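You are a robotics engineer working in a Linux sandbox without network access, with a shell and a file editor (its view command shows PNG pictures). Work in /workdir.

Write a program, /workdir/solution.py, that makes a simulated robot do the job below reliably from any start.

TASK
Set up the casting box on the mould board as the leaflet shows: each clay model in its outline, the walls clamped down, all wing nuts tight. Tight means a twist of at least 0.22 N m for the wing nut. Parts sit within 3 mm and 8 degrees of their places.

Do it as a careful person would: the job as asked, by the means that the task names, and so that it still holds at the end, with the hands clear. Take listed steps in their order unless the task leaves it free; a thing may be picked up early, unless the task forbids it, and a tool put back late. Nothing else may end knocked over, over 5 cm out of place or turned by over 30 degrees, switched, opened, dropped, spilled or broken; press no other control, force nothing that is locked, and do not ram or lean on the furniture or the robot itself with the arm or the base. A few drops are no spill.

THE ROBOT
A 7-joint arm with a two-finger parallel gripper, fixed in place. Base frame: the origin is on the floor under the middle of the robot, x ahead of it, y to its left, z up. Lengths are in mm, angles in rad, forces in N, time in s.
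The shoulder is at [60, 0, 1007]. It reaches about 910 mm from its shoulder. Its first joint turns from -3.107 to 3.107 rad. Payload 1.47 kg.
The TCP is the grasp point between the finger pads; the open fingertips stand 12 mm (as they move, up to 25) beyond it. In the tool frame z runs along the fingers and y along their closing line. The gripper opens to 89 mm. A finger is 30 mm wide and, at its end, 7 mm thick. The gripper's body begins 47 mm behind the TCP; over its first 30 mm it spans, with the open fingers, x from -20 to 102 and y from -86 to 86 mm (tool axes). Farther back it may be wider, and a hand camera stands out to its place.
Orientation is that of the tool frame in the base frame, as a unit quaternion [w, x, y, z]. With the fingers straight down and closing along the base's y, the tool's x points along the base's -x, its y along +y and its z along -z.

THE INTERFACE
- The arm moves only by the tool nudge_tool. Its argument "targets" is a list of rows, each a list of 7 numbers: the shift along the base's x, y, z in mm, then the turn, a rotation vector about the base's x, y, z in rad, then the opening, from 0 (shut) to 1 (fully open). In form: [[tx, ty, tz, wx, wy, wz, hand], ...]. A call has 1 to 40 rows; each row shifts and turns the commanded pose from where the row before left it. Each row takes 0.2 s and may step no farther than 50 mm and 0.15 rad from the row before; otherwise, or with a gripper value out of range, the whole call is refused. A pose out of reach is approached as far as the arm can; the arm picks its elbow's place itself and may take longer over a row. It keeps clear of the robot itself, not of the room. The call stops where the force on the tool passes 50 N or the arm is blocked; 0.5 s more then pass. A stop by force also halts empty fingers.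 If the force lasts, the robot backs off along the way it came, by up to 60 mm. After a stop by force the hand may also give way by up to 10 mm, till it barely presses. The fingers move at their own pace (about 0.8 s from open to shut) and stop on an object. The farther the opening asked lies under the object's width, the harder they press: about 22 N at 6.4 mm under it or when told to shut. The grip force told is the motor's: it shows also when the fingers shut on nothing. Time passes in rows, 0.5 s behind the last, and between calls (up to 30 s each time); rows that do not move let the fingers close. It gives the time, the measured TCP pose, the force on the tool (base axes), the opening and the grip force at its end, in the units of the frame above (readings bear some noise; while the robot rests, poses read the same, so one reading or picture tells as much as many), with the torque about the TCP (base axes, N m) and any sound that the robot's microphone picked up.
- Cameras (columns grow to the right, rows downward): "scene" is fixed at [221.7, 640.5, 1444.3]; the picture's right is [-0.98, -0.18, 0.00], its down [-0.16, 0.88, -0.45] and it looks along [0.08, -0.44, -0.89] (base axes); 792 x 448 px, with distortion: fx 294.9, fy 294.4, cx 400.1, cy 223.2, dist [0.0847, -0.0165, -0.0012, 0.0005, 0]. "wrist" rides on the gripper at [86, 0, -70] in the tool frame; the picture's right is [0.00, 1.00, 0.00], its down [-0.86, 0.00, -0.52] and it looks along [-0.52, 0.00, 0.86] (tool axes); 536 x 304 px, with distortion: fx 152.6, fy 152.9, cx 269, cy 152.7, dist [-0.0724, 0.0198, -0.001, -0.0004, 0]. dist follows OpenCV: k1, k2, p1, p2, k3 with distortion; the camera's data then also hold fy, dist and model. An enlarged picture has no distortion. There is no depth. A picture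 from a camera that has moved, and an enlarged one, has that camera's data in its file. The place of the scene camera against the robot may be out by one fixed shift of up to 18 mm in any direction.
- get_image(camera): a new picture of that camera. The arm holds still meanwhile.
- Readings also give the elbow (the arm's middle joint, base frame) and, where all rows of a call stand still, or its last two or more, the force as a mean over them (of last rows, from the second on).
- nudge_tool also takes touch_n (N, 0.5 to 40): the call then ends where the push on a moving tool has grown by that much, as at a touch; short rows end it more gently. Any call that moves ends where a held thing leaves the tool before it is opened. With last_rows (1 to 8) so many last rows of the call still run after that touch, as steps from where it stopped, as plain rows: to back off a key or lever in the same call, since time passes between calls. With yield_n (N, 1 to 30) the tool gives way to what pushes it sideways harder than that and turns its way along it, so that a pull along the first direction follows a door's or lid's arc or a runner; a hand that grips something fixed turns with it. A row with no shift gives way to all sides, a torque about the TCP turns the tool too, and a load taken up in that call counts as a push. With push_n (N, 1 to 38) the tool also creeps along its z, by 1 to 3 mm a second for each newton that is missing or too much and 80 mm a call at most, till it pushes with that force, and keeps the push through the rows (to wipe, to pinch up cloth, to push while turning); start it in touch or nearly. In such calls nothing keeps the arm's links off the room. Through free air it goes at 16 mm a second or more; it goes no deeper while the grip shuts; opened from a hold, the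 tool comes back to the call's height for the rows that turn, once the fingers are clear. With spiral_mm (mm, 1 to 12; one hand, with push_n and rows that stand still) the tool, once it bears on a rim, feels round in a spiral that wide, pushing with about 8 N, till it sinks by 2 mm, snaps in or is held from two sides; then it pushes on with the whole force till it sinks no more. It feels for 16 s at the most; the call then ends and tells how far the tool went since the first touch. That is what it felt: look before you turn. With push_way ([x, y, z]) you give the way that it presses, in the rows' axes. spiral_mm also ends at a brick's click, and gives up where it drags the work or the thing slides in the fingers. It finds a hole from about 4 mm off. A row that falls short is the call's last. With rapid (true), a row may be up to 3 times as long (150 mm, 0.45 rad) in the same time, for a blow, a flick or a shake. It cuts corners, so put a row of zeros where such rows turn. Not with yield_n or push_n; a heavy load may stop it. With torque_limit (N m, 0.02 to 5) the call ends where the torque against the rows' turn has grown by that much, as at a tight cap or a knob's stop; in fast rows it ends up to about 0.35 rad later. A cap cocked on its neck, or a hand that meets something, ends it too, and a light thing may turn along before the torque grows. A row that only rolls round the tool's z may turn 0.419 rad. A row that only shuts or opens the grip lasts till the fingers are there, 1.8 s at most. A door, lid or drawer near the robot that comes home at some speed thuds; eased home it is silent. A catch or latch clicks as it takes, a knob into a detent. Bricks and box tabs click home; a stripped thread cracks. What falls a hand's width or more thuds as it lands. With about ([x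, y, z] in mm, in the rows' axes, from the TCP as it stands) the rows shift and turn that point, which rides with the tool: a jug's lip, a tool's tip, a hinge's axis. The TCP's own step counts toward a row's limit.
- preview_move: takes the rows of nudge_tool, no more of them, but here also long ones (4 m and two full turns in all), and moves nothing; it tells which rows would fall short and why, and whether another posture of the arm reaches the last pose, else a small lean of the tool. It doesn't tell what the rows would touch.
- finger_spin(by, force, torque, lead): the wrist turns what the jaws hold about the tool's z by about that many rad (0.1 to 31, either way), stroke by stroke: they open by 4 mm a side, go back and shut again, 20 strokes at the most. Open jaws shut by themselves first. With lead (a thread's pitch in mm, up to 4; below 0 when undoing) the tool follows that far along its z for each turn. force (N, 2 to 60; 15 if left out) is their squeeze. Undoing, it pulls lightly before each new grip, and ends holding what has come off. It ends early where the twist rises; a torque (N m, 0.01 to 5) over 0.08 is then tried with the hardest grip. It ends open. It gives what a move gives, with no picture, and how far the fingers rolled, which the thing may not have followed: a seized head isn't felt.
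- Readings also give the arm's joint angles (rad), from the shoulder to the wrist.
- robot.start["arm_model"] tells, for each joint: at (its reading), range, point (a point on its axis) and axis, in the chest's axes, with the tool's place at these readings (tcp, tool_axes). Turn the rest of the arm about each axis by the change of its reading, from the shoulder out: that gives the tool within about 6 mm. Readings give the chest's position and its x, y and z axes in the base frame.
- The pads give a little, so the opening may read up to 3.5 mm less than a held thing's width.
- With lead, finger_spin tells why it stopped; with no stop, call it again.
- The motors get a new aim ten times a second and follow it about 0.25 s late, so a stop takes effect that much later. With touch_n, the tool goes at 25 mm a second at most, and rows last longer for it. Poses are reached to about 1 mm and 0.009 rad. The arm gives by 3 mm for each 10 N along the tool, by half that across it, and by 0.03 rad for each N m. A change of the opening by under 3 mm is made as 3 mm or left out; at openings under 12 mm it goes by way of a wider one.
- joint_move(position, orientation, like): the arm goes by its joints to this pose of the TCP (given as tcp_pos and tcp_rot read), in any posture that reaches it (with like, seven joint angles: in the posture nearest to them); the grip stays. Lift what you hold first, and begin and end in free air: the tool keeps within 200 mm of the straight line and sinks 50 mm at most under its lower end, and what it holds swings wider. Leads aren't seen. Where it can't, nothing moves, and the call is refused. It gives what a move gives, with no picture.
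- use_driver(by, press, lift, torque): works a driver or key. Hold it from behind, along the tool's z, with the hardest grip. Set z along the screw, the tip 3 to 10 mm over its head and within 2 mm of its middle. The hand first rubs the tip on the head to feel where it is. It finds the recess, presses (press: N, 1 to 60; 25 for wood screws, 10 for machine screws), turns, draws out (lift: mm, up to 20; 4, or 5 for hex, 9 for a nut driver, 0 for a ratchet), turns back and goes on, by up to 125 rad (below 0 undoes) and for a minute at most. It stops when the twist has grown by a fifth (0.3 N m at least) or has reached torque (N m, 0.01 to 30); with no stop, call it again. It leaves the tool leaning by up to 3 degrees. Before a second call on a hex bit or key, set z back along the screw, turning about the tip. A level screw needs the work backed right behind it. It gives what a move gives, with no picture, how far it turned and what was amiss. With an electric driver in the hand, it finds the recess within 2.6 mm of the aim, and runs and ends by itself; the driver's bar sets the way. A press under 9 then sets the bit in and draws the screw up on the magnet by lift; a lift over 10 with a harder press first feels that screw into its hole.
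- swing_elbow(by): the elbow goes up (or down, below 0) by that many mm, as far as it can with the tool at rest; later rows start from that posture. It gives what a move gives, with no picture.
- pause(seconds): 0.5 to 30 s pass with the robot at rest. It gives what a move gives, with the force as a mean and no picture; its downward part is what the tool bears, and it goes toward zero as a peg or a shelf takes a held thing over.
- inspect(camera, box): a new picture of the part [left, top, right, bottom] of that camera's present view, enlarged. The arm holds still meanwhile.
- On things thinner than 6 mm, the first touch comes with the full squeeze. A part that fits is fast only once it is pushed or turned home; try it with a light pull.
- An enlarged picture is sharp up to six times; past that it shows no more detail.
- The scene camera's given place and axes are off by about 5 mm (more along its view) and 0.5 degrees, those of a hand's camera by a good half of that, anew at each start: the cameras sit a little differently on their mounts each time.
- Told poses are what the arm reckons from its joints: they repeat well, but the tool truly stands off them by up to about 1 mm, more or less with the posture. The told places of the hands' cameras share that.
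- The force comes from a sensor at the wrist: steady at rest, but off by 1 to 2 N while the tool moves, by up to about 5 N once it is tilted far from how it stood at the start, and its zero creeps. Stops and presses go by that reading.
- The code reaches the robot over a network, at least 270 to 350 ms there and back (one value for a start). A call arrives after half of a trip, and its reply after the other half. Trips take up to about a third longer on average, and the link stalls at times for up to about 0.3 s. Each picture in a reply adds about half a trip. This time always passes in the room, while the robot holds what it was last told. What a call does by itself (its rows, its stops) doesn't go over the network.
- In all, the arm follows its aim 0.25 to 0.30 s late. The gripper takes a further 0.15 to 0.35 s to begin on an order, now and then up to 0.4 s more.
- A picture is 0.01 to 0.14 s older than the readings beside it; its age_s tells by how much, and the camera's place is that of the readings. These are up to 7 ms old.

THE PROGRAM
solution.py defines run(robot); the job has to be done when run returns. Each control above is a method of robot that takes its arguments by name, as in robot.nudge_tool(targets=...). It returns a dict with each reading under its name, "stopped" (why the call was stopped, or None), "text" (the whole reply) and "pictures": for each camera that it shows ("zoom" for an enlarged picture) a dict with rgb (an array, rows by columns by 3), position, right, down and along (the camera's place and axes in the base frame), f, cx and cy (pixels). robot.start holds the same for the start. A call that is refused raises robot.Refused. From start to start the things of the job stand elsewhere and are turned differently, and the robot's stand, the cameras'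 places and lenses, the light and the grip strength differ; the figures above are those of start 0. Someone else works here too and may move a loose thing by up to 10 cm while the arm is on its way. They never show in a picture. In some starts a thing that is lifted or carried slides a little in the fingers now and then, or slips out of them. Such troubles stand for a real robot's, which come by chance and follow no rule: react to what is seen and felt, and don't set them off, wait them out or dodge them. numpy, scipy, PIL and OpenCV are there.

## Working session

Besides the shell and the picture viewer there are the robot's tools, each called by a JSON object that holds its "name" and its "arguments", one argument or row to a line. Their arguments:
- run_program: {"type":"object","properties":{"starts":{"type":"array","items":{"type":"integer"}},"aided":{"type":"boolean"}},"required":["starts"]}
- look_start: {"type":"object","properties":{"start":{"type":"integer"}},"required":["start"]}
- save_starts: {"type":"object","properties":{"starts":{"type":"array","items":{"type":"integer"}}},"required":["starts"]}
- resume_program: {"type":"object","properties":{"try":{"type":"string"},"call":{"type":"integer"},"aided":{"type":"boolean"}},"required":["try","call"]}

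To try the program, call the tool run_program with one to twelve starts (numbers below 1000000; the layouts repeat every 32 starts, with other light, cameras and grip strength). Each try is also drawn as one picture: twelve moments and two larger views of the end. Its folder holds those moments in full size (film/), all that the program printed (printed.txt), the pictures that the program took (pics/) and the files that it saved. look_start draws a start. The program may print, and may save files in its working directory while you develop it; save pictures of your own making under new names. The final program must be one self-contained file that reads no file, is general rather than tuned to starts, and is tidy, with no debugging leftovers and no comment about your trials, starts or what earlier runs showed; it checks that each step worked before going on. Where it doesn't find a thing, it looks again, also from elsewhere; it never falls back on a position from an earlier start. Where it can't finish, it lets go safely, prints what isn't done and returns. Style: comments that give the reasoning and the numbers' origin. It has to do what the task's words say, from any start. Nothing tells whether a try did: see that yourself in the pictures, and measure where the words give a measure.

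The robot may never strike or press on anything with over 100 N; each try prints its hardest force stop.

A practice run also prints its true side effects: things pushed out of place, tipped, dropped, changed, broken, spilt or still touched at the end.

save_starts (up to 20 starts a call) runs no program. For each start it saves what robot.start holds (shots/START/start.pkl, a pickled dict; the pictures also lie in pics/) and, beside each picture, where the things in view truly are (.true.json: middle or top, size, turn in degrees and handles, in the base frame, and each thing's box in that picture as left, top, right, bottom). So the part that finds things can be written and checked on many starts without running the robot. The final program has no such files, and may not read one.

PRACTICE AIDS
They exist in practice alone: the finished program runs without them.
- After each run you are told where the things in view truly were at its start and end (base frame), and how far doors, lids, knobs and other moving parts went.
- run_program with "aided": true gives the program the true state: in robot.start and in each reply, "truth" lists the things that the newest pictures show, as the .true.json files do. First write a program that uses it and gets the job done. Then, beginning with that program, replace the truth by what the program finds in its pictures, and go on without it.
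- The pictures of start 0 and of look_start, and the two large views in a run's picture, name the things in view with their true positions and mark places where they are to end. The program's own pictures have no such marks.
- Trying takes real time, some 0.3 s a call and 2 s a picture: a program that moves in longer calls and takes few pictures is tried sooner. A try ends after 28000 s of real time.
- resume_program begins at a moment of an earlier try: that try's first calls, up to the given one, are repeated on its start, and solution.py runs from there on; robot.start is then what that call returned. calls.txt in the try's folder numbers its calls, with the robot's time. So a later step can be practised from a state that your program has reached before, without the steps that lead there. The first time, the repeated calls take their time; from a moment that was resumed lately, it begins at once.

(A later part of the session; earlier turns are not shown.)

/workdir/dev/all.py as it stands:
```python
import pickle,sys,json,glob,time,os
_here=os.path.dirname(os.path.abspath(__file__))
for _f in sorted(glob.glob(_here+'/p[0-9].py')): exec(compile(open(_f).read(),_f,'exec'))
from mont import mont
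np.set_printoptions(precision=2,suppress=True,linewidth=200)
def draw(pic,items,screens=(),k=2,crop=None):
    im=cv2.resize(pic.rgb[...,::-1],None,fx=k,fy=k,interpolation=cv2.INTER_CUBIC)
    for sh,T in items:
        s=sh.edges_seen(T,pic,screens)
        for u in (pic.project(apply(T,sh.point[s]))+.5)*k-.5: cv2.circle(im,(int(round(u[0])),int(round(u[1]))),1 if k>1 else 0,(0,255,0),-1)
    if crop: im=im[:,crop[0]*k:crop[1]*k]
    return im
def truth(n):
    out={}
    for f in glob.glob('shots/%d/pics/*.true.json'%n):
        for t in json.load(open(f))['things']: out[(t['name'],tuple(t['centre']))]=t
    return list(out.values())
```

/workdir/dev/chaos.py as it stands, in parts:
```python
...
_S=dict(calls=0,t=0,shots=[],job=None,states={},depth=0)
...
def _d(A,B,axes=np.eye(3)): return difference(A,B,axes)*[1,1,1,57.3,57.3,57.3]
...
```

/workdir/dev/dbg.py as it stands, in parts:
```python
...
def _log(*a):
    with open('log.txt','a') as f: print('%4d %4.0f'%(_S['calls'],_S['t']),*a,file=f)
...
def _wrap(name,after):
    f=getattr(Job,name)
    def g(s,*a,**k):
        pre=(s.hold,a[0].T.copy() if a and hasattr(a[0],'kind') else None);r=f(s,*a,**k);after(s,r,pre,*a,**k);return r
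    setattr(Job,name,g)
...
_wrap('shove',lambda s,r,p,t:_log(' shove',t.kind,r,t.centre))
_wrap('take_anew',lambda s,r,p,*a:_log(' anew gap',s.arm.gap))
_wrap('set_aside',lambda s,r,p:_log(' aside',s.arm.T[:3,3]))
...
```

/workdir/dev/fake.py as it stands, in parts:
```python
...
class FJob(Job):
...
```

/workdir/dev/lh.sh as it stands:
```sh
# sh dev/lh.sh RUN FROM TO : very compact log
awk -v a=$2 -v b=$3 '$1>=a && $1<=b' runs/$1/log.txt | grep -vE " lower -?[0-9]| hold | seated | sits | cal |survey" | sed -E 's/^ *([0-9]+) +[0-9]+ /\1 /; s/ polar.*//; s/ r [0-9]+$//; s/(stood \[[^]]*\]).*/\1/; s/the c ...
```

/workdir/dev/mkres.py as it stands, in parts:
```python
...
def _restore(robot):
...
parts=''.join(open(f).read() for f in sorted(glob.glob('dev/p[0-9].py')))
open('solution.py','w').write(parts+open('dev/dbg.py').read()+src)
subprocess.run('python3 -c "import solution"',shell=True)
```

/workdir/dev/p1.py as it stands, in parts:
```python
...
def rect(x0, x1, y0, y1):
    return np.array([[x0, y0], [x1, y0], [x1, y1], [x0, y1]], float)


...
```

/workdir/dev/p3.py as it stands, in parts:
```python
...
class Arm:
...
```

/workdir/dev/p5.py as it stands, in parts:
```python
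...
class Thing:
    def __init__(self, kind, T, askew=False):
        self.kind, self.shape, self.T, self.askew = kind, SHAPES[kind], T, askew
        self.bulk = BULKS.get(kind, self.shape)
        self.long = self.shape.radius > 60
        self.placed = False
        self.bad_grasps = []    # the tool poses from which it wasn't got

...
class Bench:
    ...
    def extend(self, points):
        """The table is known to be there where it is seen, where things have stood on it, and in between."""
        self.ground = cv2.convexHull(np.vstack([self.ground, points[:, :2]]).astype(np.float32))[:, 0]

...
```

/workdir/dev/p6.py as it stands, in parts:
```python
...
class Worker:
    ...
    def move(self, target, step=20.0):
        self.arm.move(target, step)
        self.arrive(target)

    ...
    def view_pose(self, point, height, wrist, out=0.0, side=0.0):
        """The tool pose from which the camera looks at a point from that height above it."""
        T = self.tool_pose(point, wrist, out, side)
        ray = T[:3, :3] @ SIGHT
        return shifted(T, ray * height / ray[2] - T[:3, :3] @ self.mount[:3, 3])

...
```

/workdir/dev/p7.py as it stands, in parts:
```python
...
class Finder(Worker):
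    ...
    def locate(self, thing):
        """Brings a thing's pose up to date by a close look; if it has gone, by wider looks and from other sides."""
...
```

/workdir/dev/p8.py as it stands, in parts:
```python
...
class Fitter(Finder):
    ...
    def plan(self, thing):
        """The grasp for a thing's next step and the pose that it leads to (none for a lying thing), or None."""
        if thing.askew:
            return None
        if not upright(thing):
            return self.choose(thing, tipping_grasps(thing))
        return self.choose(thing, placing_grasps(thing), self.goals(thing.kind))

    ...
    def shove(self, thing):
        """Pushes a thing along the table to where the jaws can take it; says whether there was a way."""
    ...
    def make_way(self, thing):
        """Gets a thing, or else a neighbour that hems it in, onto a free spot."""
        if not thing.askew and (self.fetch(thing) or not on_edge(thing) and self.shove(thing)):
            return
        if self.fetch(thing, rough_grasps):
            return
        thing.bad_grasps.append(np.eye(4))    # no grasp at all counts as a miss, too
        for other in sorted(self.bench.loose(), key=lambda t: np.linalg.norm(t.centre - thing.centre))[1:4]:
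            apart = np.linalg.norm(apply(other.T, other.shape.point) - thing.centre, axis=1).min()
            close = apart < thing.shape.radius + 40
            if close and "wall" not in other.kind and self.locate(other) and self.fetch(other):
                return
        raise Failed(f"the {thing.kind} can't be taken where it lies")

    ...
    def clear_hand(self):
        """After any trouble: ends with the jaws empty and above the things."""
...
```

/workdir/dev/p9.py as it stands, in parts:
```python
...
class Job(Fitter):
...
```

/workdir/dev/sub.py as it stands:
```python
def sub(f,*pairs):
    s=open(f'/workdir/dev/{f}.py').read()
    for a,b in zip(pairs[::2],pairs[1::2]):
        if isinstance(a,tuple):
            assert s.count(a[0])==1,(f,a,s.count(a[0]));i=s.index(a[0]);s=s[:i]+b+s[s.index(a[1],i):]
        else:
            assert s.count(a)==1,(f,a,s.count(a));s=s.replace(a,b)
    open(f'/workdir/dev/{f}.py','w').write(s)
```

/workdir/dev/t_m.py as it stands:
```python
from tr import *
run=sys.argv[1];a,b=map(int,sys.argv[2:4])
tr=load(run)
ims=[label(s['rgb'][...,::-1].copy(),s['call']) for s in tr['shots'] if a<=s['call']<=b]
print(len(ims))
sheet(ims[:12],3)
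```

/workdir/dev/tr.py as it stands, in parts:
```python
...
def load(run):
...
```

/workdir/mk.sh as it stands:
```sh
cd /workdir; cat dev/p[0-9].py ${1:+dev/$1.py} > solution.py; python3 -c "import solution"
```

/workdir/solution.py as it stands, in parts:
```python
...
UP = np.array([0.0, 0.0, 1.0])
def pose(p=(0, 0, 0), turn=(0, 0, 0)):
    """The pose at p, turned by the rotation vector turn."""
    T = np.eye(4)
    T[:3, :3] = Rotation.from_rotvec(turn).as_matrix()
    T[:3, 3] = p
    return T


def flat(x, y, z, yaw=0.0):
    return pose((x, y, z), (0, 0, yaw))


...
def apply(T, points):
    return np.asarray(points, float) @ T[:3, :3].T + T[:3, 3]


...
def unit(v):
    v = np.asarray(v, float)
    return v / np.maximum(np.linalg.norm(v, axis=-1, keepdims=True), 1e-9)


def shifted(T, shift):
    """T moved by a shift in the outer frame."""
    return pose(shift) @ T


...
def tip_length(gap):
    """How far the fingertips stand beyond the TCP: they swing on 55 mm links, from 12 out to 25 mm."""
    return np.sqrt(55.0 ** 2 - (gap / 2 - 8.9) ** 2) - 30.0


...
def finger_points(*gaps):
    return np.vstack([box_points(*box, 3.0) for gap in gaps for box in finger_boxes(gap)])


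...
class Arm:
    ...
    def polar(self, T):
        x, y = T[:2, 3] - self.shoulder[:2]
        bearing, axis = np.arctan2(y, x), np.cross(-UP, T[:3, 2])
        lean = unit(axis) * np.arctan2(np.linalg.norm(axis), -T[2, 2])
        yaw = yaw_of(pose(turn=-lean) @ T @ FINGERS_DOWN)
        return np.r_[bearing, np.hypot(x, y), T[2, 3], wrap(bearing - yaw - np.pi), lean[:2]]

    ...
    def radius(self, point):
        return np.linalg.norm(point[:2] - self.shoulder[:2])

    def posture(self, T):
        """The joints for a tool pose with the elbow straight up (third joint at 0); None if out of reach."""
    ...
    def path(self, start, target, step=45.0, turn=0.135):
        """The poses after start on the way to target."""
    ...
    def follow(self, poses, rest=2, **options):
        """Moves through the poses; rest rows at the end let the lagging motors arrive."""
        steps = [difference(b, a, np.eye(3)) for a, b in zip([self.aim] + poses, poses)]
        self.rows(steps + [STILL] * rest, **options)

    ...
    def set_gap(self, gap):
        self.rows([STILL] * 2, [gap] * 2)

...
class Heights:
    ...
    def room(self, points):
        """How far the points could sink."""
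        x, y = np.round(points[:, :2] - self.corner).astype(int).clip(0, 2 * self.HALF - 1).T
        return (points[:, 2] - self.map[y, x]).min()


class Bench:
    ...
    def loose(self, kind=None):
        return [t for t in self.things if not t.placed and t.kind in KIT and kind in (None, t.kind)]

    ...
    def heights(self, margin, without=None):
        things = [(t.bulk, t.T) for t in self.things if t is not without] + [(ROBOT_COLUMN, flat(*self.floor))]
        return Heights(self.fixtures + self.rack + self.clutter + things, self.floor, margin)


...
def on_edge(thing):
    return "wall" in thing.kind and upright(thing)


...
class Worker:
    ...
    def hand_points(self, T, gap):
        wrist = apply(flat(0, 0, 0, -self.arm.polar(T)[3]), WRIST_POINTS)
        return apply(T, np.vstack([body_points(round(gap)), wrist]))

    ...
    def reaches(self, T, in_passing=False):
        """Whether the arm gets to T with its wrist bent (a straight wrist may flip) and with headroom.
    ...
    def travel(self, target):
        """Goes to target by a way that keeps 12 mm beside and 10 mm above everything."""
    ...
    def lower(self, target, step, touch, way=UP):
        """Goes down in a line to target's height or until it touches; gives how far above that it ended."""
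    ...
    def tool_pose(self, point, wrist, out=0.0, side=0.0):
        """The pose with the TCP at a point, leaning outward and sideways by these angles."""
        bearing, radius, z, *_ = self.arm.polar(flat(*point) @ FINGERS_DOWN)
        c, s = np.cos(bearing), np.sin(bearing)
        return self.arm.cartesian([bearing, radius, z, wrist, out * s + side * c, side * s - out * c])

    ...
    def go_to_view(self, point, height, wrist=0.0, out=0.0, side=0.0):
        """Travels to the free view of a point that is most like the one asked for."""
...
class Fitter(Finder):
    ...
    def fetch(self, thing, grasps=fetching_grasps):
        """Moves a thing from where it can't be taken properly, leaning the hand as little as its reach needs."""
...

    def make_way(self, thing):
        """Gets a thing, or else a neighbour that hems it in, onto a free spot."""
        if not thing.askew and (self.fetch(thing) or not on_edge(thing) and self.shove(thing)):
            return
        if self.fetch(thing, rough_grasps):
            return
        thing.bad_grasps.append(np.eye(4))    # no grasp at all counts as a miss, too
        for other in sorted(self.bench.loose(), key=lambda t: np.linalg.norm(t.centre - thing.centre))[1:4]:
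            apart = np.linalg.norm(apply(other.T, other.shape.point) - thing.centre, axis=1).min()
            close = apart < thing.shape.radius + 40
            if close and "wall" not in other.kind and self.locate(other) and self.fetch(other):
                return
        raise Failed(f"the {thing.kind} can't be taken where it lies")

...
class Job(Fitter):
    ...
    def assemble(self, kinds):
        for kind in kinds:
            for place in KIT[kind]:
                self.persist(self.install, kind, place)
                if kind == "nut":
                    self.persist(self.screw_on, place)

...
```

```bash
cd /workdir && python3 - <<'E'
import sys; sys.path.insert(0,'dev')
from sub import sub
sub('p8','''    def make_way(self, thing):
''','''    def drags(self, thing):
        """Free ways to draw a thing nearer with the shut fingers' edge on its top, as lists of tool poses."""
        bench, points = self.bench, apply(thing.T, thing.shape.point)
        whole, others = bench.heights(6), bench.heights(1, thing)
        inward = unit((bench.floor - thing.centre) * (1, 1, 0))

        def touching(point, wrist):    # the farther out, the more the hand has to lean
            out = np.interp(self.arm.radius(point), (700, 790, 850, 880), (0.1, 0.38, 0.65, 0.84))
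            return self.tool_pose(point, wrist, out) @ pose((0, 7 * np.sign(wrist), -tip_length(0)))

        for length, station, swerve, wrist in itertools.product(
                (100, 70, 40), (0, 50, -50, 100, -100) if thing.long else [0], (0, 0.4, -0.4, 0.8, -0.8), (1.57, -1.57)):
            top = np.r_[(thing.centre + station * thing.T[:3, 0])[:2], points[:, 2].max()]
            way = np.linspace(0, length, 25)[:, None] * apply(flat(0, 0, 0, swerve), inward)
            poses = [touching(top + shift, wrist) for shift in way]
            if others.room((points + way[:, None]).reshape(-1, 3)) > -1 and all(
                    self.reaches(T, in_passing=True) and others.room(apply(T, finger_points(0))) > 2
                    and whole.room(self.hand_points(T, 0)) > 4 for T in poses[::3]):
                yield poses

    def draw_in(self, thing):
        """Drags a thing in from where no finger gets behind it; says whether there was a way.

        The pads grip better than the table does, so it follows them.
        """
        arm = self.arm
        for poses in itertools.islice(self.drags(thing), 6):
            with contextlib.suppress(NoWay):
                arm.set_gap(0)
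                self.go_to_view(thing.centre, 210, arm.polar(poses[0])[3])
                self.travel(shifted(poses[0], UP * 20))
                rise = UP * (self.lower(shifted(poses[0], -UP * 4), 2, 3) - 4)
                arm.follow([shifted(T, rise) for T in poses], push_n=6, push_way=[0, 0, -1])
                thing.T = shifted(thing.T, (poses[-1] - poses[0])[:3, 3] * (1, 1, 0))
                arm.aim = arm.T
                self.rise(50)
                return True
        return False

    def make_way(self, thing):
''','''        if self.fetch(thing, rough_grasps):
            return
''','''        far = self.arm.radius(thing.centre) > 740 and not on_edge(thing)
        if far and self.draw_in(thing) or self.fetch(thing, rough_grasps):
            return
''')
s=open('dev/dbg.py').read()
s=s.replace("_wrap('take_anew'","_wrap('draw_in',lambda s,r,p,t:_log(' drawn',t.kind,r,t.centre,s.arm.joints))\n_wrap('take_anew'")
open('dev/dbg.py','w').write(s)
E
cat > /tmp/x.py <<'E'
def _main(j): j.assemble(['bar'])
E
python3 dev/mkres.py 043_start96 289 /tmp/x.py
cat > dev/t_drag.py <<'E'
from tr import *
import solution as S
class R: pass
r=R();r.start=pickle.load(open('shots/0/start.pkl','rb'));r.Refused=KeyError
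j=S._restore(r)
t=j.bench.loose('bar')[0];t.T=flat(417,785.6,739.5,np.radians(-36))
for p in itertools.islice(j.drags(t),6):
    f=apply(p[0],finger_points(0));print(j.arm.polar(p[0]).round(2).tolist(),j.arm.polar(p[-1]).round(2).tolist(),f[:,2].min(),j.arm.posture(p[0]).round(2).tolist())
E
python3 dev/t_drag.py
```

```text
resume at 289
[1.14, 841.57, 764.87, 1.57, 0.67, -0.3] [1.14, 749.23, 772.68, 1.57, 0.27, -0.12] 742.1308206085404 [1.14, 1.3, 0.0, 0.89, 0.0, 0.22, 1.57]
[1.14, 841.57, 764.87, -1.57, 0.67, -0.3] [1.14, 749.23, 772.68, -1.57, 0.27, -0.12] 742.1308206085404 [1.14, 1.3, 0.0, 0.89, 0.0, 0.22, -1.57]
[1.14, 841.57, 764.87, 1.57, 0.67, -0.3] [1.09, 757.52, 772.29, 1.57, 0.29, -0.15] 742.1308206085404 [1.14, 1.3, 0.0, 0.89, 0.0, 0.22, 1.57]
[1.14, 841.57, 764.87, -1.57, 0.67, -0.3] [1.09, 757.52, 772.29, -1.57, 0.29, -0.15] 742.1308206085404 [1.14, 1.3, 0.0, 0.89, 0.0, 0.22, -1.57]
[1.14, 841.57, 764.87, 1.57, 0.67, -0.3] [1.19, 757.52, 772.29, 1.57, 0.3, -0.12] 742.1308206085404 [1.14, 1.3, 0.0, 0.89, 0.0, 0.22, 1.57]
[1.14, 841.57, 764.87, -1.57, 0.67, -0.3] [1.19, 757.52, 772.29, -1.57, 0.3, -0.12] 742.1308206085404 [1.14, 1.3, 0.0, 0.89, 0.0, 0.22, -1.57]
```

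```bash
cd /workdir && sed -i 's/pose((0, 7 \* np.sign(wrist), -tip_length(0)))/pose((0, -7 * np.sign(wrist), -tip_length(0)))/' dev/p8.py && python3 dev/mkres.py 043_start96 289 /tmp/x.py && python3 dev/t_drag.py | head -2
```

```text
resume at 289
[1.14, 851.98, 774.23, 1.57, 0.67, -0.3] [1.14, 762.62, 776.76, 1.57, 0.27, -0.12] 751.4914809757212 [1.14, 1.36, 0.0, 0.76, 0.0, 0.29, 1.57]
[1.14, 851.98, 774.23, -1.57, 0.67, -0.3] [1.14, 762.62, 776.76, -1.57, 0.27, -0.12] 751.4914809757212 [1.14, 1.36, 0.0, 0.76, 0.0, 0.29, -1.57]
```

{"name": "resume_program", "arguments": {
  "try": "043_start96",
  "call": 289
}}

```text
start 96: the program ran to its end; ended at 851 s after 55 calls; force stops 0; side effects: none; picture: runs/044_start96/film.png
truly, at the start (base frame, mm): owl model middle [584.0, 12.0, 749.0], turned 142.0 degrees; bear model middle [745.0, -110.0, 749.0], turned -47.0 degrees; pig model middle [723.0, -30.0, 748.0], turned -159.0 degrees; paw model middle [540.0, 106.0, 748.0], turned 149.0 degrees; heart model middle [720.0, 152.0, 748.0], turned 90.0 degrees; leaf model middle [812.0, 155.0, 748.0], turned 11.0 degrees; long mould wall middle [217.0, 506.0, 772.0], turned -22.0 degrees; short mould wall middle [183.0, 421.0, 772.0], turned -22.0 degrees; clamp bar middle [394.0, 695.0, 746.0], turned -40.0 degrees; long mould wall middle [234.0, 549.0, 772.0], turned -22.0 degrees; short mould wall middle [200.0, 464.0, 772.0], turned -22.0 degrees; clamp bar middle [328.0, 671.0, 746.0], turned -42.0 degrees; thick washer middle [601.0, 162.0, 744.0], turned -74.0 degrees; thick washer middle [631.0, -85.0, 744.0], turned 66.0 degrees; thick washer middle [663.0, 25.0, 744.0], turned -113.0 degrees; thick washer middle [816.0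, 2.0, 744.0], turned -112.0 degrees
truly, at the end (base frame, mm): owl model middle [433.0, 377.0, 767.0], turned -45.0 degrees; bear model middle [476.0, 334.0, 767.0], turned -45.0 degrees; pig model middle [518.0, 292.0, 766.0], turned -45.0 degrees; paw model middle [388.0, 331.0, 766.0], turned -45.0 degrees; heart model middle [429.0, 288.0, 766.0], turned -46.0 degrees; leaf model middle [472.0, 247.0, 766.0], turned -45.0 degrees; long mould wall middle [504.0, 363.0, 778.0], turned 135.0 degrees; short mould wall middle [524.0, 241.0, 778.0], turned -135.0 degrees; clamp bar middle [383.0, 381.0, 810.0], turned -135.0 degrees; long mould wall middle [402.0, 261.0, 778.0], turned 135.0 degrees; short mould wall middle [382.0, 383.0, 778.0], turned -135.0 degrees; clamp bar middle [523.0, 241.0, 810.0], turned 45.0 degrees; thick washer middle [601.0, 162.0, 744.0], turned -74.0 degrees; thick washer middle [631.0, -85.0, 744.0], turned 66.0 degrees; thick washer middle [663.0, 25.0, 744.0], turned -113.0 degrees; thick washer middle [816.0, 2.0, 744.0], turned -112.0 degrees
Trying again: the arm fell short.
```

```bash
cd /workdir && cut -c1-420 runs/044_start96/log.txt; cut -c1-200 runs/044_start96/calls.txt | tail -58 | head -30
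```

```text
 289    0 == installed bar
 291  711 locate bar True [416.8 785.8 745.5] moved 92.7 lean 0 merit [1.15, 0.44] r 863
 295  720  review True
 295  720  shove bar False [416.8 785.8 745.5]
 299  744   lower(pick) 3.3
 300  750   ! nudge_tool {'push_n': 6, 'push_way': [0, 0, -1]}  [] gap 0.0 F [-0.1, 1.9, 5.8]
 301  752   FAILED the arm fell short
 306  760 locate bar True [377.9 700.3 745.5] moved 4.6 lean 0 merit [1.39, 0.82] r 769
 310  769  review True
 317  789 pick bar w 24.0 gap 24.4 play 6.0 polar [-1.41, 0.56, 0.46] J3 0.41
 319  797   lower 26.6 True err [0.18, 0.43, -0.2]
 322  802  aside [329.7 602.9 837.5]
 324  807 locate bar True [319.2 617.2 745.5] moved 1.3 lean 0 merit [1.1, 0.7] r 669
 329  820 pick bar w 24.0 gap 24.1 play 7.0 polar [-1.33, -0.0, -0.0] J3 0.18
 331  826  hold [-0.2  0.4  0.   0.   0.  -0.1] sup 0.94
 333  832   lower 18.4 True err [0.59, -0.01, -0.19]
 334  834   lower 18.5 True err [0.69, -0.01, -0.19]
 337  838   lower 18.5 True err [0.01, -0.18, 0.09]
 338  840   lower 18.4 True err [0.31, -0.08, 0.09]
 341  846   lower 4.4 True err [-0.31, -0.38, 0.09]
 341  846  seated [-1.2 -0.9  0.4  0.1 -0.1  0.1] F [-0.3 -0.1 -1.8]
 344  850  sits bar True [ 0.7 -0.8  0.   0.1 -0.   0.1] sup 1.00
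 344  850 == installed bar
 344  850 end, cpu 15
287 704.5 s nudge_tool
288 706.6 s nudge_tool
289 706.9 s inspect
290 711.4 s nudge_tool
291 711.8 s inspect
292 714.4 s nudge_tool
293 718.1 s nudge_tool
294 719.7 s joint_move
295 720.0 s inspect
296 733.0 s nudge_tool
297 737.4 s nudge_tool
298 740.1 s nudge_tool
299 743.9 s nudge_tool
300 750.2 s nudge_tool
301 751.9 s nudge_tool
302 753.5 s nudge_tool
303 755.0 s nudge_tool
304 759.1 s nudge_tool
305 760.5 s joint_move
306 760.8 s inspect
307 763.6 s nudge_tool
308 767.5 s nudge_tool
309 768.8 s joint_move
310 769.1 s inspect
311 773.1 s nudge_tool
312 777.6 s nudge_tool
313 779.0 s joint_move
314 782.9 s nudge_tool
315 785.6 s nudge_tool
316 787.5 s nudge_tool
```

```bash
cd /workdir && python3 - <<'E'
import sys; sys.path.insert(0,'dev')
from sub import sub
sub('p8','(0.1, 0.38, 0.65, 0.84))','(0.2, 0.47, 0.67, 0.84))','''                arm.aim = arm.T
                self.rise(50)
                return True
        return False

    def make_way''','''                arm.aim = arm.T
                self.rise(25)
                return True
        return False

    def make_way''')
E
cat > /tmp/x.py <<'E'
def _main(j):
    for t in sorted(j.bench.loose(),key=lambda t:-j.arm.radius(t.centre))[:9]:
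        try:
            j.arm.set_gap(80)
            if j.locate(t): j.draw_in(t);j.arm.set_gap(80);j.locate(t)
        except Failed as e: print(e);j.clear_hand()
E
python3 dev/mkres.py 043_start98 20 /tmp/x.py
```

```text
resume at 33
```

{"name": "resume_program", "arguments": {
  "try": "043_start98",
  "call": 33
}}

```text
start 98: the program ran to its end; ended at 363 s after 111 calls; force stops 0; side effects: none; picture: runs/045_start98/film.png
truly, at the start (base frame, mm): owl model middle [487.0, 111.0, 749.0], turned 149.0 degrees; bear model middle [715.0, -83.0, 749.0], turned -35.0 degrees; pig model middle [763.0, 46.0, 748.0], turned 100.0 degrees; paw model middle [685.0, 9.0, 748.0], turned -71.0 degrees; heart model middle [726.0, 335.0, 748.0], turned -65.0 degrees; leaf model middle [615.0, 255.0, 748.0], turned 46.0 degrees; long mould wall middle [131.0, 552.0, 772.0], turned -53.0 degrees; short mould wall middle [58.0, 496.0, 772.0], turned -53.0 degrees; clamp bar middle [281.0, 731.0, 746.0], turned -127.0 degrees; long mould wall middle [167.0, 580.0, 772.0], turned -53.0 degrees; short mould wall middle [94.0, 524.0, 772.0], turned -53.0 degrees; clamp bar middle [428.0, 621.0, 746.0], turned -36.0 degrees; thick washer middle [645.0, 307.0, 744.0], turned 127.0 degrees; thick washer middle [771.0, 153.0, 744.0], turned 112.0 degrees; thick washer middle [491.0, 45.0, 744.0], turned -40.0 degrees; thick washer middle [661.0, 179.0, 744.0], turned -162.0 degrees
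truly, at the end (base frame, mm): owl model middle [487.0, 111.0, 749.0], turned 149.0 degrees; bear model middle [614.0, -70.0, 749.0], turned -39.0 degrees; pig model middle [740.0, 33.0, 748.0], turned 99.0 degrees; paw model middle [590.0, 1.0, 748.0], turned -62.0 degrees; heart model middle [664.0, 260.0, 748.0], turned -68.0 degrees; long mould wall middle [131.0, 552.0, 772.0], turned -53.0 degrees; short mould wall middle [58.0, 496.0, 772.0], turned -53.0 degrees; clamp bar middle [286.0, 697.0, 746.0], turned -128.0 degrees; long mould wall middle [167.0, 580.0, 772.0], turned -53.0 degrees; short mould wall middle [94.0, 524.0, 772.0], turned -53.0 degrees; clamp bar middle [408.0, 590.0, 746.0], turned -39.0 degrees; thick washer middle [720.0, 70.0, 744.0], turned 106.0 degrees; thick washer middle [491.0, 45.0, 744.0], turned -40.0 degrees; thick washer middle [661.0, 179.0, 744.0], turned -162.0 degrees; wing nut middle [559.0, 206.0, 748.0], turned 127.0 degrees; wing nut middle [554.0, 463.0, 748.0], turned 154.0 degrees
the arm fell short
the arm fell short
the arm fell short
the arm fell short
the arm fell short
```

```bash
cd /workdir && cut -c1-200 runs/045_start98/log.txt
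```

```text
  37   83 locate bar True [280.8 732.5 745.8] moved 0.3 lean 0 merit [1.15, 0.73] r 765
  42   99   lower(pick) 4.1
  43  106   ! nudge_tool {'push_n': 6, 'push_way': [0, 0, -1]}  [] gap 0.0 F [0.4, 2.6, 5.7]
  44  107   FAILED the arm fell short
  49  117 locate heart True [725.9 336.1 745.8] moved 0.8 lean 0 merit [1.36, 1.29] r 746
  54  131   lower(pick) 8.2
  55  138   ! nudge_tool {'push_n': 6, 'push_way': [0, 0, -1]}  [] gap 0.0 F [1.1, 0.4, 6.2]
  56  139  drawn heart True [664.3 261.3 745.8] [ 0.4  0.7 -0.   1.6  0.   0.6  1.5]
  60  147 locate heart True [664.8 260.4 745.8] moved 1.1 lean 0 merit [1.32, 1.31] r 658
  63  152 locate washer True [772.1 153.9 743.8] moved 1.0 lean 0 merit [1.24, 0.76] r 729
  68  167   lower(pick) 4.3
  69  173   ! nudge_tool {'push_n': 6, 'push_way': [0, 0, -1]}  [] gap 0.0 F [1.1, 1.4, 6.0]
  70  174   FAILED the arm fell short
  76  187 locate bar True [427.  622.3 745.8] moved 0.9 lean 0 merit [1.11, 0.71] r 722
  81  202   lower(pick) 4.5
  82  208   ! nudge_tool {'push_n': 6, 'push_way': [0, 0, -1]}  [] gap 0.0 F [0.9, 1.7, 6.3]
  83  210   FAILED the arm fell short
  89  223 locate pig True [763.7  46.8 745.8] moved 0.8 lean 0 merit [1.33, 1.33] r 705
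  94  237   lower(pick) 8.7
  95  243   ! nudge_tool {'push_n': 6, 'push_way': [0, 0, -1]}  [] gap 0.0 F [1.6, 1.0, 5.2]
  96  245  drawn pig True [728.3  28.8 745.8] [ 0.1  0.7 -0.   1.5  0.   0.7  1.5]
 100  253 locate pig True [740.8  33.6 745.8] moved 13.4 lean 0 merit [1.35, 1.34] r 682
 103  260 locate nut True [555.  463.2 747.8] moved 0.6 lean 90 merit [1.19, 0.91] r 678
 103  260  drawn nut False [555.  463.2 747.8] [ 0.5  0.7  0.3  1.6 -0.2  1.   0.1]
 106  264 locate nut True [554.9 463.2 747.8] moved 0.1 lean 90 merit [1.23, 0.92] r 678
 109  271 locate washer True [645.8 307.4 743.8] moved 0.7 lean 0 merit [1.29, 0.82] r 661
 113  284   lower(pick) 4.4
 114  291   ! nudge_tool {'push_n': 6, 'push_way': [0, 0, -1]}  [] gap 0.0 F [1.4, 0.6, 5.8]
 115  292   FAILED the arm fell short
 120  301 locate bear True [715.7 -83.1 745.8] moved 0.5 lean 0 merit [1.31, 1.29] r 661
 125  315   lower(pick) 7.5
 126  322   ! nudge_tool {'push_n': 6, 'push_way': [0, 0, -1]}  [] gap 0.0 F [2.0, 0.3, 5.6]
 127  323  drawn bear True [616.5 -70.5 745.8] [-0.1  0.4 -0.   2.1  0.   0.4  1.6]
 131  331 locate bear True [615.4 -70.  745.8] moved 1.2 lean 0 merit [1.32, 1.3] r 560
 135  337 locate nut True [697.5 113.6 747.8] moved 0.6 lean 90 merit [1.12, 0.89] r 648
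 140  352   lower(pick) 4.8
 141  358   ! nudge_tool {'push_n': 6, 'push_way': [0, 0, -1]}  [] gap 0.0 F [2.4, -0.5, 5.5]
 142  360   FAILED the arm fell short
 144  363 end, cpu 6
```

```bash
cd /workdir && cat > /tmp/x.py <<'E'
_rows=Arm.rows
def _r(s,steps,*a,**k):
    a0=s.aim;t0=s.T;_rows(s,steps,*a,**k)
    if _S.get('on') or 'push_n' in k: _log('   rows',len(steps),'aim',_d(s.aim,a0),'T',_d(s.T,t0),s.joints.round(2).tolist(),s.text[:300] if 'push_n' in k else '')
    _S['on']='push_n' in k
Arm.rows=_r
def _main(j):
    for t in sorted(j.bench.loose(),key=lambda t:-j.arm.radius(t.centre))[:3]:
        try:
            j.arm.set_gap(80)
            if j.locate(t): j.draw_in(t)
        except Failed as e: print(e);j.clear_hand()
E
python3 dev/mkres.py 043_start98 20 /tmp/x.py
```

```text
resume at 33
```

{"name": "resume_program", "arguments": {
  "try": "043_start98",
  "call": 33
}}

```text
start 98: the program ran to its end; ended at 177 s after 38 calls; force stops 0; side effects: none; picture: runs/046_start98/film.png
truly, at the start (base frame, mm): owl model middle [487.0, 111.0, 749.0], turned 149.0 degrees; bear model middle [715.0, -83.0, 749.0], turned -35.0 degrees; pig model middle [763.0, 46.0, 748.0], turned 100.0 degrees; paw model middle [685.0, 9.0, 748.0], turned -71.0 degrees; heart model middle [726.0, 335.0, 748.0], turned -65.0 degrees; leaf model middle [615.0, 255.0, 748.0], turned 46.0 degrees; long mould wall middle [131.0, 552.0, 772.0], turned -53.0 degrees; short mould wall middle [58.0, 496.0, 772.0], turned -53.0 degrees; clamp bar middle [281.0, 731.0, 746.0], turned -127.0 degrees; long mould wall middle [167.0, 580.0, 772.0], turned -53.0 degrees; short mould wall middle [94.0, 524.0, 772.0], turned -53.0 degrees; clamp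 bar middle [428.0, 621.0, 746.0], turned -36.0 degrees; thick washer middle [645.0, 307.0, 744.0], turned 127.0 degrees; thick washer middle [771.0, 153.0, 744.0], turned 112.0 degrees; thick washer middle [491.0, 45.0, 744.0], turned -40.0 degrees; thick washer middle [661.0, 179.0, 744.0], turned -162.0 degrees
truly, at the end (base frame, mm): owl model middle [487.0, 111.0, 749.0], turned 149.0 degrees; bear model middle [715.0, -83.0, 749.0], turned -35.0 degrees; pig model middle [763.0, 46.0, 748.0], turned 100.0 degrees; paw model middle [685.0, 9.0, 748.0], turned -71.0 degrees; heart model middle [665.0, 261.0, 748.0], turned -68.0 degrees; leaf model middle [615.0, 255.0, 748.0], turned 46.0 degrees; long mould wall middle [131.0, 552.0, 772.0], turned -53.0 degrees; short mould wall middle [58.0, 496.0, 772.0], turned -53.0 degrees; clamp bar middle [285.0, 697.0, 746.0], turned -128.0 degrees; long mould wall middle [167.0, 580.0, 772.0], turned -53.0 degrees; short mould wall middle [94.0, 524.0, 772.0], turned -53.0 degrees; clamp bar middle [478.0, 578.0, 746.0], turned -36.0 degrees; thick washer middle [645.0, 307.0, 744.0], turned 127.0 degrees; thick washer middle [721.0, 71.0, 744.0], turned 106.0 degrees; thick washer middle [491.0, 45.0, 744.0], turned -40.0 degrees; thick washer middle [661.0, 179.0, 744.0], turned -162.0 degrees
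the arm fell short
the arm fell short
the arm fell short
```

```bash
cd /workdir && cut -c1-300 runs/046_start98/log.txt
```

```text
  37   83 locate bar True [280.9 732.1 745.8] moved 0.3 lean 0 merit [1.14, 0.7] r 765
  42  100   lower(pick) 4.1
  43  106   ! nudge_tool {'push_n': 6, 'push_way': [0, 0, -1]}  [] gap 0.0 F [-0.4, 2.6, 5.7]
  43  106    rows 27 aim [  4.9 -37.1   0.2  -6.1   1.9  -1.3] T [  4.1 -32.5   0.5  -5.1   1.9  -1.1] [1.25, 0.94, 0.0, 1.28, 0.0, 0.62, 1.56] t: 106.0
tcp_pos: [285.0, 697.1, 777.5]
tcp_rot: [-0.149, 0.977, -0.153, 0.021]
force: [-0.4, 2.6, 5.7]
mean force: [-0.53, 2.71, 5.67]
wrist_torque: [0.06, 0.0, 0.03]
finger_gap: 0.0
grip_force: 22.2
joint angles: [1.253, 0.941, 0.005, 1.285, 0.003, 0.616, 1.564]
elbow: [143.0, 253.9, 1136.9]
joint
  44  107    rows 3 aim [ 0.  0. 25. -0. -0.  0.] T [ 0.3 -3.  18.6 -0.7 -0.1  0.1] [1.26, 0.9, 0.0, 1.29, 0.0, 0.66, 1.57] 
  44  107   FAILED the arm fell short
  49  118 locate heart True [726.3 335.9 745.8] moved 0.4 lean 0 merit [1.33, 1.3] r 746
  54  132   lower(pick) 7.9
  55  138   ! nudge_tool {'push_n': 6, 'push_way': [0, 0, -1]}  [] gap 0.0 F [2.1, 1.6, 5.5]
  55  138    rows 27 aim [-61.6 -74.9  -0.   -3.4   7.2  -3.4] T [-59.1 -73.6   0.2  -2.9   6.4  -3.3] [0.44, 0.73, -0.03, 1.61, 0.04, 0.58, 1.55] t: 138.2
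tcp_pos: [666.1, 261.9, 781.2]
tcp_rot: [-0.09, 0.831, -0.546, 0.059]
force: [2.1, 1.6, 5.5]
mean force: [1.95, 1.48, 5.45]
wrist_torque: [0.05, 0.05, 0.02]
finger_gap: 0.0
grip_force: 22.5
joint angles: [0.435, 0.731, -0.031, 1.614, 0.035, 0.583, 1.548]
elbow: [273.0, 97.0, 1189.8]
joints 
  56  140    rows 3 aim [ 0.  0. 25.  0. -0. -0.] T [-2.8 -2.  19.8 -0.3  0.8  0.1] [0.44, 0.69, -0.04, 1.61, 0.04, 0.64, 1.55] 
  56  140   FAILED the arm fell short
  62  151 locate washer True [772.3 153.8 743.8] moved 0.9 lean 0 merit [1.26, 0.7] r 729
  67  166   lower(pick) 4.4
  68  172   ! nudge_tool {'push_n': 6, 'push_way': [0, 0, -1]}  [] gap 0.0 F [1.0, 1.1, 5.8]
  68  172    rows 27 aim [-50.9 -84.4  -0.1  -0.8   4.9  -6.2] T [-48.5 -82.3   0.   -0.5   4.1  -6.2] [0.14, 0.77, -0.04, 1.57, 0.05, 0.59, 1.54] t: 171.8
tcp_pos: [723.9, 71.8, 773.5]
tcp_rot: [-0.08, 0.739, -0.666, 0.07]
force: [1.0, 1.1, 5.8]
mean force: [0.91, 1.24, 5.8]
wrist_torque: [0.07, 0.05, 0.01]
finger_gap: 0.0
grip_force: 21.2
joint angles: [0.145, 0.77, -0.045, 1.569, 0.054, 0.59, 1.541]
elbow: [299.1, 32.9, 1181.1]
joints allow
  69  173    rows 3 aim [ 0.  0. 25.  0.  0.  0.] T [-2.5 -1.9 19.6 -0.4  0.6  0. ] [0.15, 0.73, -0.05, 1.57, 0.05, 0.64, 1.54] 
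  69  173   FAILED the arm fell short
  71  176 end, cpu 2
```

```bash
cd /workdir && python3 - <<'E'
import sys; sys.path.insert(0,'dev')
from sub import sub
sub('p8',('    def drags(self, thing):','    def make_way'),'''    def drags(self, thing):
        """Free ways to draw a thing nearer with the shut fingers' edge on its top, as lists of tool poses."""
        bench, points = self.bench, apply(thing.T, thing.shape.point)
        whole, others = bench.heights(6), bench.heights(1, thing)
        inward = unit((bench.floor - thing.centre) * (1, 1, 0))
        spots = [thing.centre + station * thing.T[:3, 0] + inset * inward
                 for inset in (0, 8) for station in [0] + [50, -50, 100, -100] * thing.long]

        def touching(point, wrist):    # these leans keep both the elbow and the wrist bent
            out = np.interp(self.arm.radius(point), (700, 790, 850, 880), (0.2, 0.47, 0.67, 0.84))
            return self.tool_pose(point, wrist, out) @ pose((0, -7 * np.sign(wrist), -tip_length(0)))

        for length, spot, swerve, wrist in itertools.product(
                (100, 70, 40), spots, (0, 0.4, -0.4, 0.8, -0.8), (np.pi / 2, -np.pi / 2)):
            way = np.linspace(0, length, 25)[:, None] * apply(flat(0, 0, 0, swerve), inward)
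            poses = [touching(np.r_[spot[:2], points[:, 2].max()] + shift, wrist) for shift in way]
            if others.room((points + way[:, None]).reshape(-1, 3)) > -3 and all(
                    self.reaches(T, in_passing=True) and others.room(apply(T, finger_points(0))) > 2
                    and whole.room(self.hand_points(T, 0)) > 4 for T in poses[::3]):
                yield poses

    def draw_in(self, thing):
        """Drags a thing in from where no finger gets behind it; says whether there was a way.

        The pads grip it better than the table does, so it follows them.
        """
        arm = self.arm
        for poses in itertools.islice(self.drags(thing), 0, 60, 5):
            with contextlib.suppress(NoWay):
                arm.set_gap(0)
                self.elbow_play = 0.1
                self.go_to_view(thing.centre, 210, arm.polar(poses[0])[3])
                self.travel(shifted(poses[0], UP * 15))
                relief = UP * (self.lower(shifted(poses[0], -UP * 4), 2, 3) - 4)
                arm.follow([shifted(T, relief) for T in poses], push_n=6, push_way=[0, 0, -1])
                thing.T = shifted(thing.T, (poses[-1] - poses[0])[:3, 3] * (1, 1, 0))
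                arm.move(shifted(arm.aim, UP * 30))
                arm.aim = arm.T    # the press has shifted the commanded pose
                return True
        return False

''')
sub('p5','self.long = self.shape.radius > 60','self.long = bool(self.shape.radius > 60)')
E
sh mk.sh dbg
cat > dev/t_far.py <<'E'
"""planning only: one thing far out on an otherwise empty table"""
import sys;sys.argv=[sys.argv[0],'0','0']
exec(open('dev/fake.py').read())
class R: pass
FJob.draw_in=lambda s,t:(setattr(s.arm,'want',0),r_:=Job.draw_in(s,t),s.log.append(f'draw {r_}'))[1]
for kind,rad,yaw in [('bar',800,1.57),('bar',822,1.3),('bar',870,1.57),('bar',885,1.57),('bar',900,1.3),('bar',930,0.8),('bar',950,0),('washer',850,0),('washer',870,0),('washer',885,0),('owl',860,1),('owl',885,1),('nut',870,1)]:
    r=R();r.start=pickle.load(open('shots/0/start.pkl','rb'));r.Refused=KeyError
    j=FJob(r);B=flat(450,310,758,-np.pi/4);j.bench=Bench(B,j.arm.shoulder)
    j.arm.T=j.arm.aim=j.view_pose(B[:3,3],215,0,0)
    j.bench.extend(apply(B,np.c_[rect(-700,700,-200,590),np.zeros(4)]))
    b=0.05;t=Thing(kind,flat(60+rad*np.cos(b),rad*np.sin(b),740,b+yaw));j.bench.things.append(t);t0=time.time();res='ok'
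    try:
        for i in range(5):
            j.locate(t)
            if j.plan(t): break
            j.make_way(t)
    except Failed as e: res=str(e)
    print(kind,rad,yaw,res,j.log,'%.0fs'%(time.time()-t0),flush=True)
E
timeout 550 python3 dev/t_far.py
```

```text
bar 800 1.57 ok ['shove bar False', 'draw True'] 28s
bar 822 1.3 ok ['shove bar False', 'draw True', 'aside bar'] 17s
bar 870 1.57 ok ['shove bar False', 'draw True', 'shove bar True'] 41s
bar 885 1.57 ok ['shove bar False', 'draw True', 'shove bar True'] 48s
bar 900 1.3 ok ['shove bar False', 'draw True', 'shove bar False', 'draw True'] 38s
bar 930 0.8 ok ['shove bar False', 'draw True', 'aside bar'] 11s
bar 950 0 ok ['shove bar False', 'draw True', 'aside bar'] 11s
washer 850 0 ok ['aside washer'] 27s
washer 870 0 ok ['shove washer False', 'draw True', 'aside washer'] 46s
washer 885 0 ok ['shove washer False', 'draw True', 'aside washer'] 47s
owl 860 1 ok ['shove owl False', 'draw True', 'aside owl'] 9s
owl 885 1 ok ['shove owl False', 'draw True', 'aside owl'] 9s
nut 870 1 ok ['shove nut False', 'draw True', 'aside nut'] 19s
```

```bash
cd /workdir && python3 - <<'E'
import sys; sys.path.insert(0,'dev')
from sub import sub
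sub('p8',('        if not thing.askew and (self.fetch(thing) or','        thing.bad_grasps.append(np.eye(4))'),'''        # From 740 mm out the hand has to lean to take a thing, and from 820 so much that its hold is poor.
        radius = 0 if on_edge(thing) else self.arm.radius(thing.centre)
        if (radius > 820 and self.draw_in(thing)
                or not thing.askew and (self.fetch(thing) or not on_edge(thing) and self.shove(thing))
                or radius > 740 and self.draw_in(thing) or self.fetch(thing, rough_grasps)):
            return
''')
E
sh mk.sh dbg; python3 dev/ev.py 043_start97 043_start98 043_start99 043_start100 043_start101; grep -B6 -A3 "fell short" runs/043_start98/log.txt | cut -c1-220
```

```text
## 043_start97
225 the jaws shut to 0 mm, the washer w(z743 l0 m1.21) OK
316 the nut slipped out of the finger n(z747 l90 m1.12) stood n(z750 l0 m1.0) OK
## 043_start98
54 the jaws shut to 0 mm, the bear m b(z745 l0 m1.29) aside b(z745 l0 m1.32) OK
289 the short wall doesn't sit in the F:short wall touched d aside s(z765 l0 m1.34) l(z777 l17A m1.06) aside l(z777 l19A m1.07) aside l(z765 l0 m1.29) OK
476 the bar slipped out of the finger b(z745 l0 m1.37) OK
577 the nut slipped out of the finger n(z750 l0 m1.11) shove n(z750 l0 m0.99) shove n(z750 l0 m0.98) shove- F:arm fell short F:arm fell short aside n(z750 l0 m1.1) OK
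768 the nut has turned in the fingers aside n(z750 l0 m1.08) OK
## 043_start99
540 the nut slipped out of the finger n(z746 l123 m1.15) aside n(z746 l123 m1.24) stood n(z747 l90 m1.21) stood n(z750 l0 m1.14) OK
## 043_start100
29 the robot refused a move (it foun o(z745 l0 m1.36) OK
71 the jaws shut to 0 mm, the pig me p(z745 l0 m1.37) OK
## 043_start101
210 the short wall slipped out of the s(z772 l0 m1.13) OK
308 the washer slipped out of the fin w(z744 l0 m1.26) OK
361 the nut slipped out of the finger n(z747 l123 m1.1) stood F:robot refused a move n(z748 l90 m1.16) shove F:robot refused a move n(z748 l90 m1.18) aside n(z748 l90 m1.02) stood n(z750 l0 m1.17) OK
 606 1552   examine [429. 542. 750.] True sups ['0.60/178', '0.60/178', '0.88/1', '0.88/1', '0.58/177', '0.59/177', '0.88/1', '0.88/1'] cov 0.53
 606 1552 locate nut True [428.4 541.8 750.3] moved 13.3 lean 0 merit [0.99, 0.95] r 655
 612 1578  shove nut True [467.4 519.3 750.3]
 622 1597   examine [460. 514. 750.] True sups ['0.58/178', '0.58/178', '0.78/0', '0.77/0', '0.58/178', '0.56/178', '0.77/0', '0.77/0'] cov 0.57
 622 1597 locate nut True [460.  513.2 750.3] moved 9.7 lean 0 merit [0.98, 0.93] r 651
 622 1597  shove nut False [460.  513.2 750.3]
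 627 1620   FAILED the arm fell short
 629 1627   FAILED the arm fell short
 632 1634   lower 47.1 True err [0.25, -0.26, -0.16]
 635 1639  aside [358.8 587.8 885.6]
 644 1657   examine [360. 586. 750.] True sups ['0.50/179', '0.50/179', '0.85/1', '0.85/1', '0.86/1', '0.86/1', '0.50/179', '0.50/179', '0.38/77', '0.37/77', '0.47/101', '0.47/101'] cov 0.26
```

```bash
cd /workdir && sh dev/lh.sh 043_start98 570 660; python3 dev/t_m.py 043_start98 577 645; sed -n '623,636p' runs/043_start98/calls.txt; ls runs/043_start98/film
```

```text
570 locate nut True [554 463 747] moved 0.6 lean 90 merit [1.17, 0.89]
575 pick nut w 18 gap 20 play 6.0
576 ! {} stopped in row 7: the held thing left the tool; [] gap 0.0 F [-0.5, 0.4, -0.2]
577 FAILED the nut slipped out of the fingers
587 examine [499. 481. 750.] True sups ['0.46/179', '0.46/179', '0.69/0', '0.68/0', '0.44/171', '0.44/171', '0.68/0', '0.68/0'] co
587 locate nut True [498 480 750] moved 13 lean 0 merit [1.11, 0.95]
590 review True
596 shove nut True [424 554 750]
606 examine [429. 542. 750.] True sups ['0.60/178', '0.60/178', '0.88/1', '0.88/1', '0.58/177', '0.59/177', '0.88/1', '0.88/1'] co
606 locate nut True [428 541 750] moved 13 lean 0 merit [0.99, 0.95]
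612 shove nut True [467 519 750]
622 examine [460. 514. 750.] True sups ['0.58/178', '0.58/178', '0.78/0', '0.77/0', '0.58/178', '0.56/178', '0.77/0', '0.77/0'] co
622 locate nut True [460. 513 750] moved 9.7 lean 0 merit [0.98, 0.93]
622 shove nut False [460. 513 750]
627 FAILED the arm fell short
629 FAILED the arm fell short
635 aside [358 587 885]
644 examine [360. 586. 750.] True sups ['0.50/179', '0.50/179', '0.85/1', '0.85/1', '0.86/1', '0.86/1', '0.50/179', '0.50/179', '0
644 locate nut True [359 585 750] moved 13 lean 0 merit [1.1, 1.07]
648 review True
653 pick nut w 16 gap 16 play 7.0
660 == installed nut
19
623 1609.9 s nudge_tool
624 1613.2 s nudge_tool
625 1615.9 s nudge_tool
626 1617.9 s nudge_tool
627 1619.8 s nudge_tool
628 1621.3 s nudge_tool
629 1626.6 s nudge_tool
630 1628.1 s nudge_tool
631 1630.0 s nudge_tool
632 1633.7 s nudge_tool
633 1635.4 s nudge_tool
634 1637.0 s nudge_tool
635 1638.9 s nudge_tool
636 1642.6 s nudge_tool
00_0s.png
01_66s.png
02_166s.png
03_268s.png
04_418s.png
05_652s.png
06_1030s.png
07_1267s.png
08_1564s.png
09_1937s.png
10_2509s.png
11_2934s.png
```

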